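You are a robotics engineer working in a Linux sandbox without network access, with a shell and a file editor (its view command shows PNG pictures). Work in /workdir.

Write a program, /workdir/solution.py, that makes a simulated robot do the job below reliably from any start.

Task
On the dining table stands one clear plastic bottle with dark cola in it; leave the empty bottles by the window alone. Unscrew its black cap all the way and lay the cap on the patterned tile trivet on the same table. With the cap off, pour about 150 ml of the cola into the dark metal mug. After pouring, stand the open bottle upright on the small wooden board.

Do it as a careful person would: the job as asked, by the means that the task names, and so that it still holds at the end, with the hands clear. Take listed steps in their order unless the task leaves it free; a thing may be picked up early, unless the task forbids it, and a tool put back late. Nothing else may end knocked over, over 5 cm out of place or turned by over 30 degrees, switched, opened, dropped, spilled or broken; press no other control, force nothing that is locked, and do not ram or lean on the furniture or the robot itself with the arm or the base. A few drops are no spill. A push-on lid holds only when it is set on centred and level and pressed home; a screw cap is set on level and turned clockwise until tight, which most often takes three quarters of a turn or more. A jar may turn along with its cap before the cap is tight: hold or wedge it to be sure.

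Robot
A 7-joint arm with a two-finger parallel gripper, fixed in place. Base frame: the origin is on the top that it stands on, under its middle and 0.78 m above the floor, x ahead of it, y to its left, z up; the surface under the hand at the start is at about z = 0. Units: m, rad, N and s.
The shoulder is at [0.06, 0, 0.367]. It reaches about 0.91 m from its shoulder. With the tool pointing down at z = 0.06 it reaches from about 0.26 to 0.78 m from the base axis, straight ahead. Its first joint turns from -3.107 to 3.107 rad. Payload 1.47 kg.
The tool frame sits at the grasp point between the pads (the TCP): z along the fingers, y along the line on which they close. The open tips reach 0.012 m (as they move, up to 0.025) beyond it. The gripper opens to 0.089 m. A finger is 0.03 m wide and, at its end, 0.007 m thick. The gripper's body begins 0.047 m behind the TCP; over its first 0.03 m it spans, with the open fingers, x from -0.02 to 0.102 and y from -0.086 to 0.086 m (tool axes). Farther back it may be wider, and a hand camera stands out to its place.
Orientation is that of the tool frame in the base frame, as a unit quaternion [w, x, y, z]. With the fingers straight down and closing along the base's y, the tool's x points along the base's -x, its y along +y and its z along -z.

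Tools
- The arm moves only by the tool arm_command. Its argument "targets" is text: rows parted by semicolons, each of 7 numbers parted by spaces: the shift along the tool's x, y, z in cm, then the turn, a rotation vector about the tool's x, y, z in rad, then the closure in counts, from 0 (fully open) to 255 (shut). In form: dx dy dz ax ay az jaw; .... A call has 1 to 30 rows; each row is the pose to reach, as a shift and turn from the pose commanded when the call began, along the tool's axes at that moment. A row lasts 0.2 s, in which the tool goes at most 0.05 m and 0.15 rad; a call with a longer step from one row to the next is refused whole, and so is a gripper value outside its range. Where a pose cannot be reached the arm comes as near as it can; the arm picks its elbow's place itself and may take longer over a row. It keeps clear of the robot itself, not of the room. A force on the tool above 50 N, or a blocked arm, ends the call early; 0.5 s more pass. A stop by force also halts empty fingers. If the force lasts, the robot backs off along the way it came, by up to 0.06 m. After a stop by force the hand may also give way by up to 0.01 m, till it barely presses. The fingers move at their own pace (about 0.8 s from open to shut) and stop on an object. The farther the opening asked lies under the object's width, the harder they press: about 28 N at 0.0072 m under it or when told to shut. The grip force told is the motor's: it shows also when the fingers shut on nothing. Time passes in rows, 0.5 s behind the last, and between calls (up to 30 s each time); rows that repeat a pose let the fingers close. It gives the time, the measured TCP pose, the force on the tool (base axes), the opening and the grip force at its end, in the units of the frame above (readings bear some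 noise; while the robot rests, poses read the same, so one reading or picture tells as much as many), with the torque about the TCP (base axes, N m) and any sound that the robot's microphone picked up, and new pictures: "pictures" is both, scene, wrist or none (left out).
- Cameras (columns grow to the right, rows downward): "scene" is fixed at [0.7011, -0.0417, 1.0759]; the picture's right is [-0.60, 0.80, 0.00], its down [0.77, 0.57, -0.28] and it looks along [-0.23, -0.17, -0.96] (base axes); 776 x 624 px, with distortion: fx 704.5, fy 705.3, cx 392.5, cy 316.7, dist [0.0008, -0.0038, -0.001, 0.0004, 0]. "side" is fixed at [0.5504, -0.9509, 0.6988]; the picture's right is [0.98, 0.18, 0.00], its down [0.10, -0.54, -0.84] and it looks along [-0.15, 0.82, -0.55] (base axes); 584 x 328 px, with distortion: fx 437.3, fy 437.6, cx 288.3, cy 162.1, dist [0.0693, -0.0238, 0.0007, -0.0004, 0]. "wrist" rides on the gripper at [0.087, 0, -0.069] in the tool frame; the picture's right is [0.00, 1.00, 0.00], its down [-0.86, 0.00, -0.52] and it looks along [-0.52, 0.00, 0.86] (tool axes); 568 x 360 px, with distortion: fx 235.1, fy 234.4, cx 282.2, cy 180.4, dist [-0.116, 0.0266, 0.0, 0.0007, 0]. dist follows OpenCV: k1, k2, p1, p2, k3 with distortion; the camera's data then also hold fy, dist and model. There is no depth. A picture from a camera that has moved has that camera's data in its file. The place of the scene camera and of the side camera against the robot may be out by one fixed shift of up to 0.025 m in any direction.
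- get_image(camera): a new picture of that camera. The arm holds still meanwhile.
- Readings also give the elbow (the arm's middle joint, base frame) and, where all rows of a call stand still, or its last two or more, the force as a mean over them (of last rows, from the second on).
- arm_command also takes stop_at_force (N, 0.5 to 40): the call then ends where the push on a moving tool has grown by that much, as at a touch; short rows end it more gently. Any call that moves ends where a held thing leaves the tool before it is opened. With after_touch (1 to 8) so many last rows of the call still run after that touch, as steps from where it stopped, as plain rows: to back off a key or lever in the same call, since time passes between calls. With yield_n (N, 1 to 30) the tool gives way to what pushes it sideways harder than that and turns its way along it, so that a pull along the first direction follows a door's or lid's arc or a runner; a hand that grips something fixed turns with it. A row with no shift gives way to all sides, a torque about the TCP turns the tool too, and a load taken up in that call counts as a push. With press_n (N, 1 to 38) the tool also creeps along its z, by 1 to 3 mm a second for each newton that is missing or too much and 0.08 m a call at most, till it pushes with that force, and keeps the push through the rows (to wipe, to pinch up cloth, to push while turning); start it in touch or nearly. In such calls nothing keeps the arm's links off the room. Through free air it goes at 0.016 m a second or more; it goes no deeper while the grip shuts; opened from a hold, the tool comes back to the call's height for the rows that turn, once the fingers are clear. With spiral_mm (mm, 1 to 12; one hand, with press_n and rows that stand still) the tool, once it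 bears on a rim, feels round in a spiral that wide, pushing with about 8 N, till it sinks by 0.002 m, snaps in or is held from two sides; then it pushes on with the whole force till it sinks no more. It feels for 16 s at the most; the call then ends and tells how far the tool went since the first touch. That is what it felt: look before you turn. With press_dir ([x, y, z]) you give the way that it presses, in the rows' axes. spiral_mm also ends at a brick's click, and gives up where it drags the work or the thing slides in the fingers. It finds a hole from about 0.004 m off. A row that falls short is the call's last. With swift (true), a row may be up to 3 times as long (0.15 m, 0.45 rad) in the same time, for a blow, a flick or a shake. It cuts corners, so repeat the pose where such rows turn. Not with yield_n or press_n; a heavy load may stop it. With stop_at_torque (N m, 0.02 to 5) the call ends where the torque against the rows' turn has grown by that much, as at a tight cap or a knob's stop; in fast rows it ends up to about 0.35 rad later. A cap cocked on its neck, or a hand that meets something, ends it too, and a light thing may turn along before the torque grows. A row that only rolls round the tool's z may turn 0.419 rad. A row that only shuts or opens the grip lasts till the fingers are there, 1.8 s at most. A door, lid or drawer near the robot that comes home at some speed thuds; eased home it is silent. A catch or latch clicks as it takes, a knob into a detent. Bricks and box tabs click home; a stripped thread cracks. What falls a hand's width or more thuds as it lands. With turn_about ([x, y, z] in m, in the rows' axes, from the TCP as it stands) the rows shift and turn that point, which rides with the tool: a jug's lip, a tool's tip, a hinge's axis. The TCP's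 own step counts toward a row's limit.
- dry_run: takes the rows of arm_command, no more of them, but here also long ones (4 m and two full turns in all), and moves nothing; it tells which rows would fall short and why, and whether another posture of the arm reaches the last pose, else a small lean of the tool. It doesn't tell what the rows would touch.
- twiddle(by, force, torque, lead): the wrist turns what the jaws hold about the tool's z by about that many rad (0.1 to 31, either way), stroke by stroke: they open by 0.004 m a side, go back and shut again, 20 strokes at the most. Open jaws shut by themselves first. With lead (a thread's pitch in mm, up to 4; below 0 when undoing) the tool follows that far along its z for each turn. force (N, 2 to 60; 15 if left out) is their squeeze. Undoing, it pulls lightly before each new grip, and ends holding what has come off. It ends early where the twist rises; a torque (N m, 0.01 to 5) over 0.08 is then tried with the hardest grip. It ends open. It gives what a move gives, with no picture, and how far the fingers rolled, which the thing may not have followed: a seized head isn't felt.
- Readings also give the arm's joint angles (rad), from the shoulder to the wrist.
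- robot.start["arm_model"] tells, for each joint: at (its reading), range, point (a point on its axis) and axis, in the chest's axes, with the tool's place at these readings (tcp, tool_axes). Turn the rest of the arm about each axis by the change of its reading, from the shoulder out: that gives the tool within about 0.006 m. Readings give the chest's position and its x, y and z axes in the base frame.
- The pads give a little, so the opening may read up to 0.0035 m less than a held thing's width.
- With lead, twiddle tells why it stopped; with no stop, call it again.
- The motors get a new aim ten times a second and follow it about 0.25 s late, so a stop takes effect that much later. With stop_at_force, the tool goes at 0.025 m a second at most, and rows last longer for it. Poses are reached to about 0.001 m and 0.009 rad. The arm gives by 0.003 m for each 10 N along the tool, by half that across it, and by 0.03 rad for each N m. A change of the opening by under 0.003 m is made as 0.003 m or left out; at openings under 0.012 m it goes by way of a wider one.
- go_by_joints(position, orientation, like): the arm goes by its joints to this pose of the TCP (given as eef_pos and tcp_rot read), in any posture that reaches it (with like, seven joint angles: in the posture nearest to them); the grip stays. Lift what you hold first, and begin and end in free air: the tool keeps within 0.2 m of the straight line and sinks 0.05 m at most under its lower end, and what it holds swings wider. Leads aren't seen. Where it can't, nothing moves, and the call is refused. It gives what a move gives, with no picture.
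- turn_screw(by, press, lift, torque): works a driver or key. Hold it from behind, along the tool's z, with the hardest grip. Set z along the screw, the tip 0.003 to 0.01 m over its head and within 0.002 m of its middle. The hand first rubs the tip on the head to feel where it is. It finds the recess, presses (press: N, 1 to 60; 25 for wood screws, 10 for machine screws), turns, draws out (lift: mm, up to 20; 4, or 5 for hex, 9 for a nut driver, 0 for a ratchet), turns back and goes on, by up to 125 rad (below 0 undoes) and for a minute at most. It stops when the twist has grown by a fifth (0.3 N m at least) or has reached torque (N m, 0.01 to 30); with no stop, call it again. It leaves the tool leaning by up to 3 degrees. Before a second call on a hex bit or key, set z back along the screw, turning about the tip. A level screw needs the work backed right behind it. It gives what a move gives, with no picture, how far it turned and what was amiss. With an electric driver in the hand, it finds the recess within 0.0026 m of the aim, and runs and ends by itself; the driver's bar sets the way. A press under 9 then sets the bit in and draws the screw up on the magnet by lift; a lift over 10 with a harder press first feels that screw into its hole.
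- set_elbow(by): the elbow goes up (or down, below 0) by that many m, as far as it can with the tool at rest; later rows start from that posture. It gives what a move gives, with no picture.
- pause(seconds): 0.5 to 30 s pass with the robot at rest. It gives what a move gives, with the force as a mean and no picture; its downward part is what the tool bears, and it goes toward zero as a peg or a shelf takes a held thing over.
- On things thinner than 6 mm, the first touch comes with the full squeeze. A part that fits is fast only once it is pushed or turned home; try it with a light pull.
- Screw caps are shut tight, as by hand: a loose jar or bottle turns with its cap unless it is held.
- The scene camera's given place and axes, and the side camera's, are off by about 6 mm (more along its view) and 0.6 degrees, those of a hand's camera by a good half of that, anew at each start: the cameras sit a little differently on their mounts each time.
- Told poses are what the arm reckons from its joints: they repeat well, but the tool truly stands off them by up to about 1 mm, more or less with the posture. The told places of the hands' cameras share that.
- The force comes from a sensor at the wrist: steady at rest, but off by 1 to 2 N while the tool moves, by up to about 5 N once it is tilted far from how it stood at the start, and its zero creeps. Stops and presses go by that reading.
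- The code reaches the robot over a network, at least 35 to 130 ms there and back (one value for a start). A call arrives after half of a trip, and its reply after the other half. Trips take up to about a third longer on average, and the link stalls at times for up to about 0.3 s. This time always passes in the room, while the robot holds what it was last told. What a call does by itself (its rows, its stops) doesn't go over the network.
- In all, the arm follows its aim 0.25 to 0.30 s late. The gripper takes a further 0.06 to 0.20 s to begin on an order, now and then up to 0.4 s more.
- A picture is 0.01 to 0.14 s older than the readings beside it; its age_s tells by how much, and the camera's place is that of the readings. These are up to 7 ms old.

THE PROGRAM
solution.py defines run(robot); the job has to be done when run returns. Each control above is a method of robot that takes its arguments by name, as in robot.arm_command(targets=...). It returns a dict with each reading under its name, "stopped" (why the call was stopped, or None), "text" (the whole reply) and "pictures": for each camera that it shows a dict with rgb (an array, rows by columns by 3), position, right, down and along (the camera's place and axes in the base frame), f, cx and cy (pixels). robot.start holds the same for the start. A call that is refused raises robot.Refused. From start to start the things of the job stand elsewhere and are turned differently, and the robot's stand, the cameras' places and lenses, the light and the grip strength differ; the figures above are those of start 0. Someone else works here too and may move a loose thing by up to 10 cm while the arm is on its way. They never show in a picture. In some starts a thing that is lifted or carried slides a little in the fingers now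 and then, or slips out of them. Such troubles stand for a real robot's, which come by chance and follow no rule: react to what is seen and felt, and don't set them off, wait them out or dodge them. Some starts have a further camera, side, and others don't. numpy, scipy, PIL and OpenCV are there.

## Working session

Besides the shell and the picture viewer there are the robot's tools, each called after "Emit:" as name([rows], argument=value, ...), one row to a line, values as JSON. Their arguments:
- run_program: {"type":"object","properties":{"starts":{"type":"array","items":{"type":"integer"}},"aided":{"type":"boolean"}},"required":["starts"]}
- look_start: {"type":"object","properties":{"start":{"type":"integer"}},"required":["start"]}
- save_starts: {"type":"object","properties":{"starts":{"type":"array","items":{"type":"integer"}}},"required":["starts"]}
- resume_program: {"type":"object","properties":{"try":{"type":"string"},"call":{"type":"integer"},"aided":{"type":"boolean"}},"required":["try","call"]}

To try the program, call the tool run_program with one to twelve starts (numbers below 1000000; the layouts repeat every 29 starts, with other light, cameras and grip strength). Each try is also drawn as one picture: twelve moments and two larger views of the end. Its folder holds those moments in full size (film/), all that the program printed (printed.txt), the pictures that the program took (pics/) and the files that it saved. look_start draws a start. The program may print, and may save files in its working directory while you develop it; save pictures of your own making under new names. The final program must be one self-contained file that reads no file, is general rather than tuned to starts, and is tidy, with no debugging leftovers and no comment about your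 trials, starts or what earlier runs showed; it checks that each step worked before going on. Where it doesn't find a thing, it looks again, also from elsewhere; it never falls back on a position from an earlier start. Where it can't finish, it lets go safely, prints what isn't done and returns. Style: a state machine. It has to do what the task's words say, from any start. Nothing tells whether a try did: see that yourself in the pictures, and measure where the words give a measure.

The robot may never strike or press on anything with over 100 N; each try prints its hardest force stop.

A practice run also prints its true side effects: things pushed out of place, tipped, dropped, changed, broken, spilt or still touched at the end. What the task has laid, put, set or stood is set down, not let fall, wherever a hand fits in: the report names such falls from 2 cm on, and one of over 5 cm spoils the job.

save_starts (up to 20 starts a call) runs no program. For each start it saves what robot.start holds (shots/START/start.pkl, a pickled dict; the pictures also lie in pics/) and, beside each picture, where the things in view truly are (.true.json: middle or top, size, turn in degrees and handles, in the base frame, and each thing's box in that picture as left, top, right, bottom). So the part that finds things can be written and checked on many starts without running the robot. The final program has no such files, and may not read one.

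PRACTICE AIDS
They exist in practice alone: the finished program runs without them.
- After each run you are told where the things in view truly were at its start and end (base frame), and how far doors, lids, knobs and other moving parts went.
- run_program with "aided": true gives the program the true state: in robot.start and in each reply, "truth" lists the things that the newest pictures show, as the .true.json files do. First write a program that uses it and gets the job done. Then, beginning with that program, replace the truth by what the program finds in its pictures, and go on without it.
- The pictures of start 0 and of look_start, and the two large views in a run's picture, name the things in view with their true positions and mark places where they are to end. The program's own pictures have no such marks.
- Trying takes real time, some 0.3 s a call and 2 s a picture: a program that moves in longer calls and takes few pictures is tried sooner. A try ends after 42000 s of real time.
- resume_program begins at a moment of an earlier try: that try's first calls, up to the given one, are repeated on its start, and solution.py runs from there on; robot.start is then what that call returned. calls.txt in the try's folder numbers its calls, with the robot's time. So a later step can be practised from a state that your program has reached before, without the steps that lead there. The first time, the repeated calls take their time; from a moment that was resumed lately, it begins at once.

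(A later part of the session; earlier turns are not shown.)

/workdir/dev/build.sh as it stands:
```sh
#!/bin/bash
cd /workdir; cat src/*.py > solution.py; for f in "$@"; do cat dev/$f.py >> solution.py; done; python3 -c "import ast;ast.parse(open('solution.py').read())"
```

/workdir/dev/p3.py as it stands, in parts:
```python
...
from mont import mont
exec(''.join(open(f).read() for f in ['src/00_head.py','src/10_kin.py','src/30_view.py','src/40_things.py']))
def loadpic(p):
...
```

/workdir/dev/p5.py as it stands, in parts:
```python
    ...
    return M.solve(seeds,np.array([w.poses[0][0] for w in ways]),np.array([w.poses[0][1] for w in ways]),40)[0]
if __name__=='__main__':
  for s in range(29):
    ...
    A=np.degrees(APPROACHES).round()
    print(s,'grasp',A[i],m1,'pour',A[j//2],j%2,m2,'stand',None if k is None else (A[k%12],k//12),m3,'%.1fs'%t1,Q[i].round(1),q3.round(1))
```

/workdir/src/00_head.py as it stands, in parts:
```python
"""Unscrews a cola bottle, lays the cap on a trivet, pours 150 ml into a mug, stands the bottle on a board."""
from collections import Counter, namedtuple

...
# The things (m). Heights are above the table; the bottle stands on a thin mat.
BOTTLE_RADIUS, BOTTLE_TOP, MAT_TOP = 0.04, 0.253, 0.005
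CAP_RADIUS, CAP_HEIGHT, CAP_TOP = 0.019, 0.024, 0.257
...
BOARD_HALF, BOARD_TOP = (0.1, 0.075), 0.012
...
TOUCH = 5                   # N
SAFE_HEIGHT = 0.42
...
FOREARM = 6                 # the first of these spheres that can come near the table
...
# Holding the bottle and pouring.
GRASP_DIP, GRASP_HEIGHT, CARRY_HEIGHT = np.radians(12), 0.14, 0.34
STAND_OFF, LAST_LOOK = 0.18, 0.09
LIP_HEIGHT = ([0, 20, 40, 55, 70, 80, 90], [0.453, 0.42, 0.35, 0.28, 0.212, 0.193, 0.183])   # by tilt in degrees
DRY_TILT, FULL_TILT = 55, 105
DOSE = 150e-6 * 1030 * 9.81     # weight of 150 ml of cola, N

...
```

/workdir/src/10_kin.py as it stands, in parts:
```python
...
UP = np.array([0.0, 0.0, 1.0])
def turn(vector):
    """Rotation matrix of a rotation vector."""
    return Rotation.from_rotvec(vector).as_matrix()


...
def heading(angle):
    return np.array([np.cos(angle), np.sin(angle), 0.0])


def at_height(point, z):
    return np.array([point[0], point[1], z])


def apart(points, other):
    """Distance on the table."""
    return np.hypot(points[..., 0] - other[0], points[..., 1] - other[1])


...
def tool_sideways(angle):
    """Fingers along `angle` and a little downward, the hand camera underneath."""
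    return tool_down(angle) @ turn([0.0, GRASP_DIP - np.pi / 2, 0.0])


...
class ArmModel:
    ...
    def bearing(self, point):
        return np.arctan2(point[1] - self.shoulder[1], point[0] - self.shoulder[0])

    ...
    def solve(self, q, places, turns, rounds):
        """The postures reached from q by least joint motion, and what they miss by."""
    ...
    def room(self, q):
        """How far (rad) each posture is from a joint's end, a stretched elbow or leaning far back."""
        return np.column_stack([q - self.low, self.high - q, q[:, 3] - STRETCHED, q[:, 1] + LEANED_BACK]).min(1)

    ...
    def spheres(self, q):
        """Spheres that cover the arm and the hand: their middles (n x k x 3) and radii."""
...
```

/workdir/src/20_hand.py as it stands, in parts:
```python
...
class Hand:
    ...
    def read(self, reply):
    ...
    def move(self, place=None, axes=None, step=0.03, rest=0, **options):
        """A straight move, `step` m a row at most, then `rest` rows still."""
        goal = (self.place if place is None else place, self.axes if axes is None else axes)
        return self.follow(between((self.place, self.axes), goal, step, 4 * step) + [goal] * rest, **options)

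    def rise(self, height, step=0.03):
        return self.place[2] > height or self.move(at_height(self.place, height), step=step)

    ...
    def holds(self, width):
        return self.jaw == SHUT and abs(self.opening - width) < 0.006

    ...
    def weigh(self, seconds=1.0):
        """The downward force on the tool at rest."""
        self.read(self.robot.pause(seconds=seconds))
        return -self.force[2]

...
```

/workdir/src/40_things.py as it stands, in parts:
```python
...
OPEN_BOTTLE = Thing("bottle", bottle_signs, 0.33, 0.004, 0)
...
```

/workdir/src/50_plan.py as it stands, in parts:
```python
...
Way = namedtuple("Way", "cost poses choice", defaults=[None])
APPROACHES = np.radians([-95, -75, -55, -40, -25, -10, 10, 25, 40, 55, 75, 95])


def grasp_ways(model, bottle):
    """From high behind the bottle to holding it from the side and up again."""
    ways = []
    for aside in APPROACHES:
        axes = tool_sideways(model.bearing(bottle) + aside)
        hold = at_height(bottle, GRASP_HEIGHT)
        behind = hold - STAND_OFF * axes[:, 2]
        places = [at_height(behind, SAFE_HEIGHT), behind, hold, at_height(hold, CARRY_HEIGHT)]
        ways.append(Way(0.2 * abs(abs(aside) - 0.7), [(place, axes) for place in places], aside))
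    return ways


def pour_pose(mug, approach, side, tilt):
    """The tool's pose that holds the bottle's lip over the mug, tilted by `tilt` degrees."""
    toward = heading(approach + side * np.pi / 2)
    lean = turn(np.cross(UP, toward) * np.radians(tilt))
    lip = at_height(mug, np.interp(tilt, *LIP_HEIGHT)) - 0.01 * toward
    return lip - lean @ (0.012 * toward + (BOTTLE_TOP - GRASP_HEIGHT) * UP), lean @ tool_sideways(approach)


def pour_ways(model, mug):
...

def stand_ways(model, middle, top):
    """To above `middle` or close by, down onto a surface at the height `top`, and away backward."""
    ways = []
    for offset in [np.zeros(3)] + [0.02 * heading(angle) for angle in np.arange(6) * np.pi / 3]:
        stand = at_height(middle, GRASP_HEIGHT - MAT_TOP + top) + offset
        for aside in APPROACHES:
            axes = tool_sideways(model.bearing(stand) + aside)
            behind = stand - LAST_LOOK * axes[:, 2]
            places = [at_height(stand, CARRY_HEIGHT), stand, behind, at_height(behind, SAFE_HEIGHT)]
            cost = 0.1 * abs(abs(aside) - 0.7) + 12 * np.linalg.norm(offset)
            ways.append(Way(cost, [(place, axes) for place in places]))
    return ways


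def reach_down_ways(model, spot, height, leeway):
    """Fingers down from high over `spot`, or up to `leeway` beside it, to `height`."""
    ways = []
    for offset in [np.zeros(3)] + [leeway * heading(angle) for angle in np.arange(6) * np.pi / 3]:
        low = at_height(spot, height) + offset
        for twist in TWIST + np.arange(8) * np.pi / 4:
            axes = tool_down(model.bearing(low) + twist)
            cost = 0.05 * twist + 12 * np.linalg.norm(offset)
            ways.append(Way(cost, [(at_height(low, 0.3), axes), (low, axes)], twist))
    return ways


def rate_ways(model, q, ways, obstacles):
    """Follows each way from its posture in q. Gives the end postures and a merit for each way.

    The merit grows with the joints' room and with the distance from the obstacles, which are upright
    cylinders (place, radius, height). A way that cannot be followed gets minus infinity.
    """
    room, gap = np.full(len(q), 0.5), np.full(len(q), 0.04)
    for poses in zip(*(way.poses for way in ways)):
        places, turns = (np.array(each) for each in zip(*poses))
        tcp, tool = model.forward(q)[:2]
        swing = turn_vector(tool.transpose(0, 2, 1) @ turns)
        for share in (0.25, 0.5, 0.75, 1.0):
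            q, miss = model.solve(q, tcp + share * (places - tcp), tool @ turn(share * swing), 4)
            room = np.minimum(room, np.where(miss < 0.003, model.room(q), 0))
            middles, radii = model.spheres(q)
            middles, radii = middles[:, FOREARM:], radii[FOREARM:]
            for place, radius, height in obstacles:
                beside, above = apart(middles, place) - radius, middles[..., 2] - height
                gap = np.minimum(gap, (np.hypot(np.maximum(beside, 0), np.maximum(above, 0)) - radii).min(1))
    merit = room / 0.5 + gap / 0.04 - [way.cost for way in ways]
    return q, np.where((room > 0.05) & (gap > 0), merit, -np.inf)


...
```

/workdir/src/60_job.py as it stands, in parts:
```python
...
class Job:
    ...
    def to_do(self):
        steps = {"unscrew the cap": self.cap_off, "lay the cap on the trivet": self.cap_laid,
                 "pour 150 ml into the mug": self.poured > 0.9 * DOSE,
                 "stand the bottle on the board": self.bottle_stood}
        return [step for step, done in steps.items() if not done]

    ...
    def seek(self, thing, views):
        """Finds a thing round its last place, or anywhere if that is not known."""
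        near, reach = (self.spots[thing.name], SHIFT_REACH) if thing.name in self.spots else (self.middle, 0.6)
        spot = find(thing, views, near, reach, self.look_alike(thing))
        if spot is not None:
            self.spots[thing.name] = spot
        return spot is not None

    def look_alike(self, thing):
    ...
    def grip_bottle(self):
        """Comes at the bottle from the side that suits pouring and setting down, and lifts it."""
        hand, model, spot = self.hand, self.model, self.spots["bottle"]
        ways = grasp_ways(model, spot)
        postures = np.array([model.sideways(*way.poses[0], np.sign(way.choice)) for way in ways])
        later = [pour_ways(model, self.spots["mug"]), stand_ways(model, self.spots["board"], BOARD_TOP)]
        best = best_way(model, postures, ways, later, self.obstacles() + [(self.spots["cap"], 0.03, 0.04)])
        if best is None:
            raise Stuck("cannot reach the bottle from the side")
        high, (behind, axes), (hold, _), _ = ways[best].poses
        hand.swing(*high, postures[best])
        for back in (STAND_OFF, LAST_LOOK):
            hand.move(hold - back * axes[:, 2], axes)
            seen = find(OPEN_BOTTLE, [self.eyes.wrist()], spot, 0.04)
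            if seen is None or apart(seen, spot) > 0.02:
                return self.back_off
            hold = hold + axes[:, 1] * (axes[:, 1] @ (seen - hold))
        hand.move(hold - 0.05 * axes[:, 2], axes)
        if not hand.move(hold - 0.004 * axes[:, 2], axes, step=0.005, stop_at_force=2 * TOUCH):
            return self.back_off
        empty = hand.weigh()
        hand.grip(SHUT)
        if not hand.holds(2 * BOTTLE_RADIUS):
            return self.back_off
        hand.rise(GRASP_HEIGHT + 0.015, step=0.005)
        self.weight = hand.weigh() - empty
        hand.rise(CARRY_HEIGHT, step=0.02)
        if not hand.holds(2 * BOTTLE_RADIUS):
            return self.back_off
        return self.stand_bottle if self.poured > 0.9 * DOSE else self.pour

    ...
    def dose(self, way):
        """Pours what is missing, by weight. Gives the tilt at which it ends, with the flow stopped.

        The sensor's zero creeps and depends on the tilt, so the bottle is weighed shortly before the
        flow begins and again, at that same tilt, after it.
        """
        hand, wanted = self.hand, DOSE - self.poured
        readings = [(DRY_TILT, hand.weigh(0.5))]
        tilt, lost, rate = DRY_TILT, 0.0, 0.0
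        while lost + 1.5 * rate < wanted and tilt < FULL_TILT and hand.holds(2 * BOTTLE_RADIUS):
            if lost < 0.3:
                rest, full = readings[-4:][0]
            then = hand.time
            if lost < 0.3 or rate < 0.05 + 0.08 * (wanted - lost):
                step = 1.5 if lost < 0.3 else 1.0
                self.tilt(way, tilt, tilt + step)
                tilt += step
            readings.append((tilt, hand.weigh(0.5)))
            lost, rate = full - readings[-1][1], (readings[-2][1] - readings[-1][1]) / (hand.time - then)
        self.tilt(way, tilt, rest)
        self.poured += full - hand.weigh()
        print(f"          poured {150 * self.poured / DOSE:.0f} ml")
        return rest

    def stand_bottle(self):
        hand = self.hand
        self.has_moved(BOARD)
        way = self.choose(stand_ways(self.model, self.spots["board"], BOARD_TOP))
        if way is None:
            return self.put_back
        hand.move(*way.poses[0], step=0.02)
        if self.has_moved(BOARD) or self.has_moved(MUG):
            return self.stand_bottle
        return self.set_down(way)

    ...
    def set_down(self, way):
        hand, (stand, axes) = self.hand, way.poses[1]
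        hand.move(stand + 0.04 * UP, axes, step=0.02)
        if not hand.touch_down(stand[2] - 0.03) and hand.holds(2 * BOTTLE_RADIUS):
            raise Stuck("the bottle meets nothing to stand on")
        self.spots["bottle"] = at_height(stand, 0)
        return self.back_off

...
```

```bash
cd /workdir; python3 - <<'E'
import re
s=open('src/00_head.py').read()
s=s.replace("STAND_OFF, LAST_LOOK = 0.18, 0.09","STAND_OFF, LAST_LOOK = 0.18, 0.09   # distances from which the hand looks at the bottle\nGRASP_SHORT = 0.004         # the TCP stays short of the bottle's axis, to keep the palm off it")
s=s.replace("DOSE = 150e-6 * 1030 * 9.81     # weight of 150 ml of cola, N","DOSE = 150e-6 * 1020 * 9.81     # weight of 150 ml of cola, N\nAFTER_RUN = 2.6             # s for which the flow goes on after the last weighing")
open('src/00_head.py','w').write(s)

s=open('src/50_plan.py').read()
s=s.replace('''def grasp_ways(''','''def holding(bottle, approach, floor):
    """The tool's pose when it holds the bottle that stands at `bottle` on the height `floor`."""
    return at_height(bottle, floor + GRASP_HEIGHT) - GRASP_SHORT * heading(approach), tool_sideways(approach)


def grasp_ways(''',1)
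s=s.replace('''        axes = tool_sideways(model.bearing(bottle) + aside)
        hold = at_height(bottle, GRASP_HEIGHT)
''','''        hold, axes = holding(bottle, model.bearing(bottle) + aside, MAT_TOP)
''')
s=s.replace('''    lip = at_height(mug, np.interp(tilt, *LIP_HEIGHT)) - 0.01 * toward
    return lip - lean @ (0.012 * toward + (BOTTLE_TOP - GRASP_HEIGHT) * UP), lean @ tool_sideways(approach)
''','''    lip = at_height(mug, np.interp(tilt, *LIP_HEIGHT)) - 0.01 * toward
    place, axes = holding(-0.012 * toward, approach, -BOTTLE_HEIGHT)
    return lip + lean @ place, lean @ axes
''')
s=s[:s.index('def stand_ways')]+'''def stand_ways(model, board, floor=BOARD_TOP):
    """To above the board's middle or close by, down onto the height `floor`, and away backward."""
    ways = []
    for along, across in [(0, 0), (0.025, 0), (-0.025, 0), (0, 0.015), (0, -0.015)]:
        spot = at_height(board, 0) + turn(UP * board[2]) @ [along, across, 0]
        for aside in APPROACHES:
            stand, axes = holding(spot, model.bearing(spot) + aside, floor)
            behind = stand - LAST_LOOK * axes[:, 2]
            places = [at_height(stand, CARRY_HEIGHT), stand, behind, at_height(behind, SAFE_HEIGHT)]
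            cost = 0.1 * abs(abs(aside) - 0.7) + 0.25 * bool(along or across)
            ways.append(Way(cost, [(place, axes) for place in places], spot))
    return ways


'''+s[s.index('def reach_down_ways'):]
s=s.replace("cost = 0.05 * twist + 12 * np.linalg.norm(offset)","cost = 0.05 * twist + 0.3 * offset.any()")
s=s.replace("merit = room / 0.5 + gap / 0.04 - [way.cost for way in ways]","merit = np.sqrt(room.clip(0) / 0.5) + 2 * np.sqrt(gap.clip(0) / 0.04) - [way.cost for way in ways]")
s=s.replace("[-95, -75, -55, -40, -25, -10, 10, 25, 40, 55, 75, 95]","[-95, -80, -65, -50, -38, -27, -17, -8, 8, 17, 27, 38, 50, 65, 80, 95]")
open('src/50_plan.py','w').write(s)

s=open('src/00_head.py').read()
s=s.replace("BOTTLE_RADIUS, BOTTLE_TOP, MAT_TOP = 0.04, 0.253, 0.005","BOTTLE_RADIUS, BOTTLE_HEIGHT, MAT_TOP = 0.04, 0.248, 0.005").replace("np.radians(12), 0.14, 0.34","np.radians(12), 0.135, 0.34")
open('src/00_head.py','w').write(s)

s=open('src/60_job.py').read()
s=s.replace(", BOARD_TOP)",")")
s=s.replace('''        if spot is not None:
            self.spots[thing.name] = spot
        return spot is not None
''','''        if spot is None:
            return False
        if thing is not OPEN_BOTTLE or apart(spot, near) > 0.015:   # else the fingers knew its place better
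            self.spots[thing.name] = spot
        return True
''')
s=s.replace('''            hold = hold + axes[:, 1] * (axes[:, 1] @ (seen - hold))
        hand.move(hold - 0.05 * axes[:, 2], axes)
        if not hand.move(hold - 0.004 * axes[:, 2], axes, step=0.005, stop_at_force=2 * TOUCH):''','''            hold = hold + axes[:, 1] * (axes[:, 1] @ (seen - hold))
        hand.move(hold - 0.05 * axes[:, 2], axes)
        if not hand.move(hold, axes, step=0.005, stop_at_force=2 * TOUCH):''')
s=s.replace("high, (behind, axes), (hold, _), _ = ways[best].poses","high, _, (hold, axes), _ = ways[best].poses")
s=s.replace("hand.rise(GRASP_HEIGHT + 0.015, step=0.005)","hand.rise(hold[2] + 0.015, step=0.005)")
s=s.replace('''self.spots["bottle"] = at_height(stand, 0)''','''self.spots["bottle"] = way.choice''')
a=s.index("        hand, wanted = self.hand, DOSE - self.poured"); b=s.index("    def stand_bottle")
s=s[:a]+'''        hand, wanted = self.hand, DOSE - self.poured
        tilt, weights = DRY_TILT, [hand.weigh(0.5)] * 6
        while np.mean(weights[-6:-3]) - weights[-1] < 0.3 and tilt < FULL_TILT:
            self.tilt(way, tilt, tilt + 1.5)
            tilt += 1.5
            weights.append(hand.weigh(0.5))
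        rest, full = tilt - 6, np.mean(weights[-6:-3])
        times, losses = [hand.time - 2, hand.time], [full - weights[-2], full - weights[-1]]
        while tilt < FULL_TILT and hand.holds(2 * BOTTLE_RADIUS):
            rate = np.polyfit(times[-4:], losses[-4:], 1)[0]
            left = wanted - losses[-1] - AFTER_RUN * rate
            if left < 1.1 * rate:
                time.sleep(np.clip(left / max(rate, 0.01), 0, 1.1))
                break
            if rate < 0.05 + 0.1 * left:
                self.tilt(way, tilt, tilt + 1)
                tilt += 1
            losses.append(full - hand.weigh(0.5))
            times.append(hand.time)
        self.tilt(way, tilt, rest)
        self.poured += full - hand.weigh()
        print(f"          poured {150 * self.poured / DOSE:.0f} ml")
        return rest

'''+s[b:]
s=s.replace("0.9 * DOSE","0.8 * DOSE")
open('src/60_job.py','w').write(s)
s=open('src/00_head.py').read()
s=s.replace("from collections","import time\nfrom collections")
open('src/00_head.py','w').write(s)
E
sed -i 's/S=stand_ways(M,T\[.board.\],BOARD_TOP)/S=stand_ways(M,np.r_[T["board"],T["yaw"]])/; s/A\[k%12\],k\/\/12/int(A[k%16]),int(k\/\/16)/; s/Q\[i\].round(1),q3.round(1)/"gap %.3f"%gap(M,q2,S[k],obs)/' dev/p5.py
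python3 - <<'E'
s=open('/workdir/dev/p5.py').read()
s=s.replace("if __name__",'''def gap(M,q,way,obs):
    for p,R in way.poses[:2]:
        q=M.solve(q,p[None],R[None],20)[0]
    c,r=M.spheres(q); c=c[0,FOREARM:]; r=r[FOREARM:]
    return (np.hypot(np.maximum(apart(c,obs[1][0])-0.068,0),np.maximum(c[:,2]-0.13,0))-r).min()
if __name__''')
open('/workdir/dev/p5.py','w').write(s)
E
python3 dev/p5.py; dev/build.sh dbg
```

```text
0 grasp 38.0 [2.993] pour 38.0 0 [1.897] stand (27, 3) [2.285] 2.3s gap 0.027
1 grasp 38.0 [2.993] pour 38.0 0 [1.897] stand (17, 3) [2.063] 2.0s gap 0.022
2 grasp 38.0 [2.993] pour 38.0 1 [1.897] stand (17, 3) [2.029] 1.9s gap 0.022
3 grasp 38.0 [2.993] pour 38.0 1 [1.897] stand (95, 3) [1.278] 2.3s gap 0.014
4 grasp 38.0 [2.993] pour 38.0 0 [1.897] stand (27, 0) [2.977] 2.1s gap 0.050
5 grasp 38.0 [2.993] pour 65.0 1 [1.818] stand (80, 0) [2.93] 2.3s gap 0.056
6 grasp 38.0 [2.993] pour 38.0 1 [1.897] stand (27, 0) [2.977] 2.0s gap 0.042
7 grasp 38.0 [2.993] pour 38.0 1 [1.897] stand (95, 0) [1.873] 2.0s gap 0.020
8 grasp -27.0 [2.954] pour -38.0 0 [1.897] stand (-38, 0) [2.996] 2.0s gap 0.061
9 grasp -38.0 [2.993] pour -65.0 0 [1.818] stand (-65, 0) [2.957] 2.0s gap 0.049
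10 grasp -38.0 [2.993] pour -38.0 1 [1.897] stand (-38, 0) [2.996] 2.0s gap 0.111
11 grasp 38.0 [2.993] pour 38.0 0 [1.897] stand (38, 2) [2.449] 2.0s gap 0.032
12 grasp -38.0 [2.993] pour -38.0 0 [1.897] stand (-38, 0) [2.996] 2.1s gap 0.065
13 grasp 38.0 [2.993] pour 50.0 1 [1.87] stand (80, 1) [2.675] 2.3s gap 0.040
14 grasp -27.0 [2.954] pour -38.0 0 [1.897] stand (-38, 0) [2.996] 2.2s gap 0.052
15 grasp -38.0 [2.993] pour -38.0 1 [1.897] stand (-38, 0) [2.996] 2.0s gap 0.054
16 grasp -27.0 [2.954] pour -38.0 1 [1.897] stand (-38, 0) [2.996] 1.9s gap 0.051
17 grasp -38.0 [2.993] pour -38.0 0 [1.897] stand (-38, 0) [2.996] 1.9s gap 0.047
18 grasp -38.0 [2.993] pour -38.0 1 [1.897] stand (-38, 0) [2.996] 1.9s gap 0.080
19 grasp 38.0 [2.993] pour 38.0 1 [1.897] stand (38, 0) [2.996] 1.5s gap 0.083
20 grasp 38.0 [2.993] pour 38.0 1 [1.897] stand (17, 3) [2.241] 1.7s gap 0.039
21 grasp 38.0 [2.993] pour 65.0 1 [1.818] stand (38, 0) [2.996] 1.9s gap 0.058
22 grasp 38.0 [2.993] pour 38.0 0 [1.897] stand (27, 0) [2.764] 2.0s gap 0.032
23 grasp 38.0 [2.993] pour 38.0 1 [1.897] stand (17, 3) [2.156] 2.0s gap 0.036
24 grasp 38.0 [2.993] pour 38.0 0 [1.897] stand (8, 3) [1.422] 2.0s gap 0.013
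25 grasp 38.0 [2.993] pour 65.0 1 [1.818] stand (65, 0) [2.957] 2.0s gap 0.052
26 grasp -27.0 [2.954] pour -38.0 0 [1.897] stand (-38, 0) [2.996] 2.0s gap 0.079
27 grasp -27.0 [2.954] pour -38.0 0 [1.897] stand (-50, 0) [2.983] 2.1s gap 0.076
28 grasp 38.0 [2.993] pour 38.0 0 [1.897] stand (27, 0) [2.829] 2.1s gap 0.048
```

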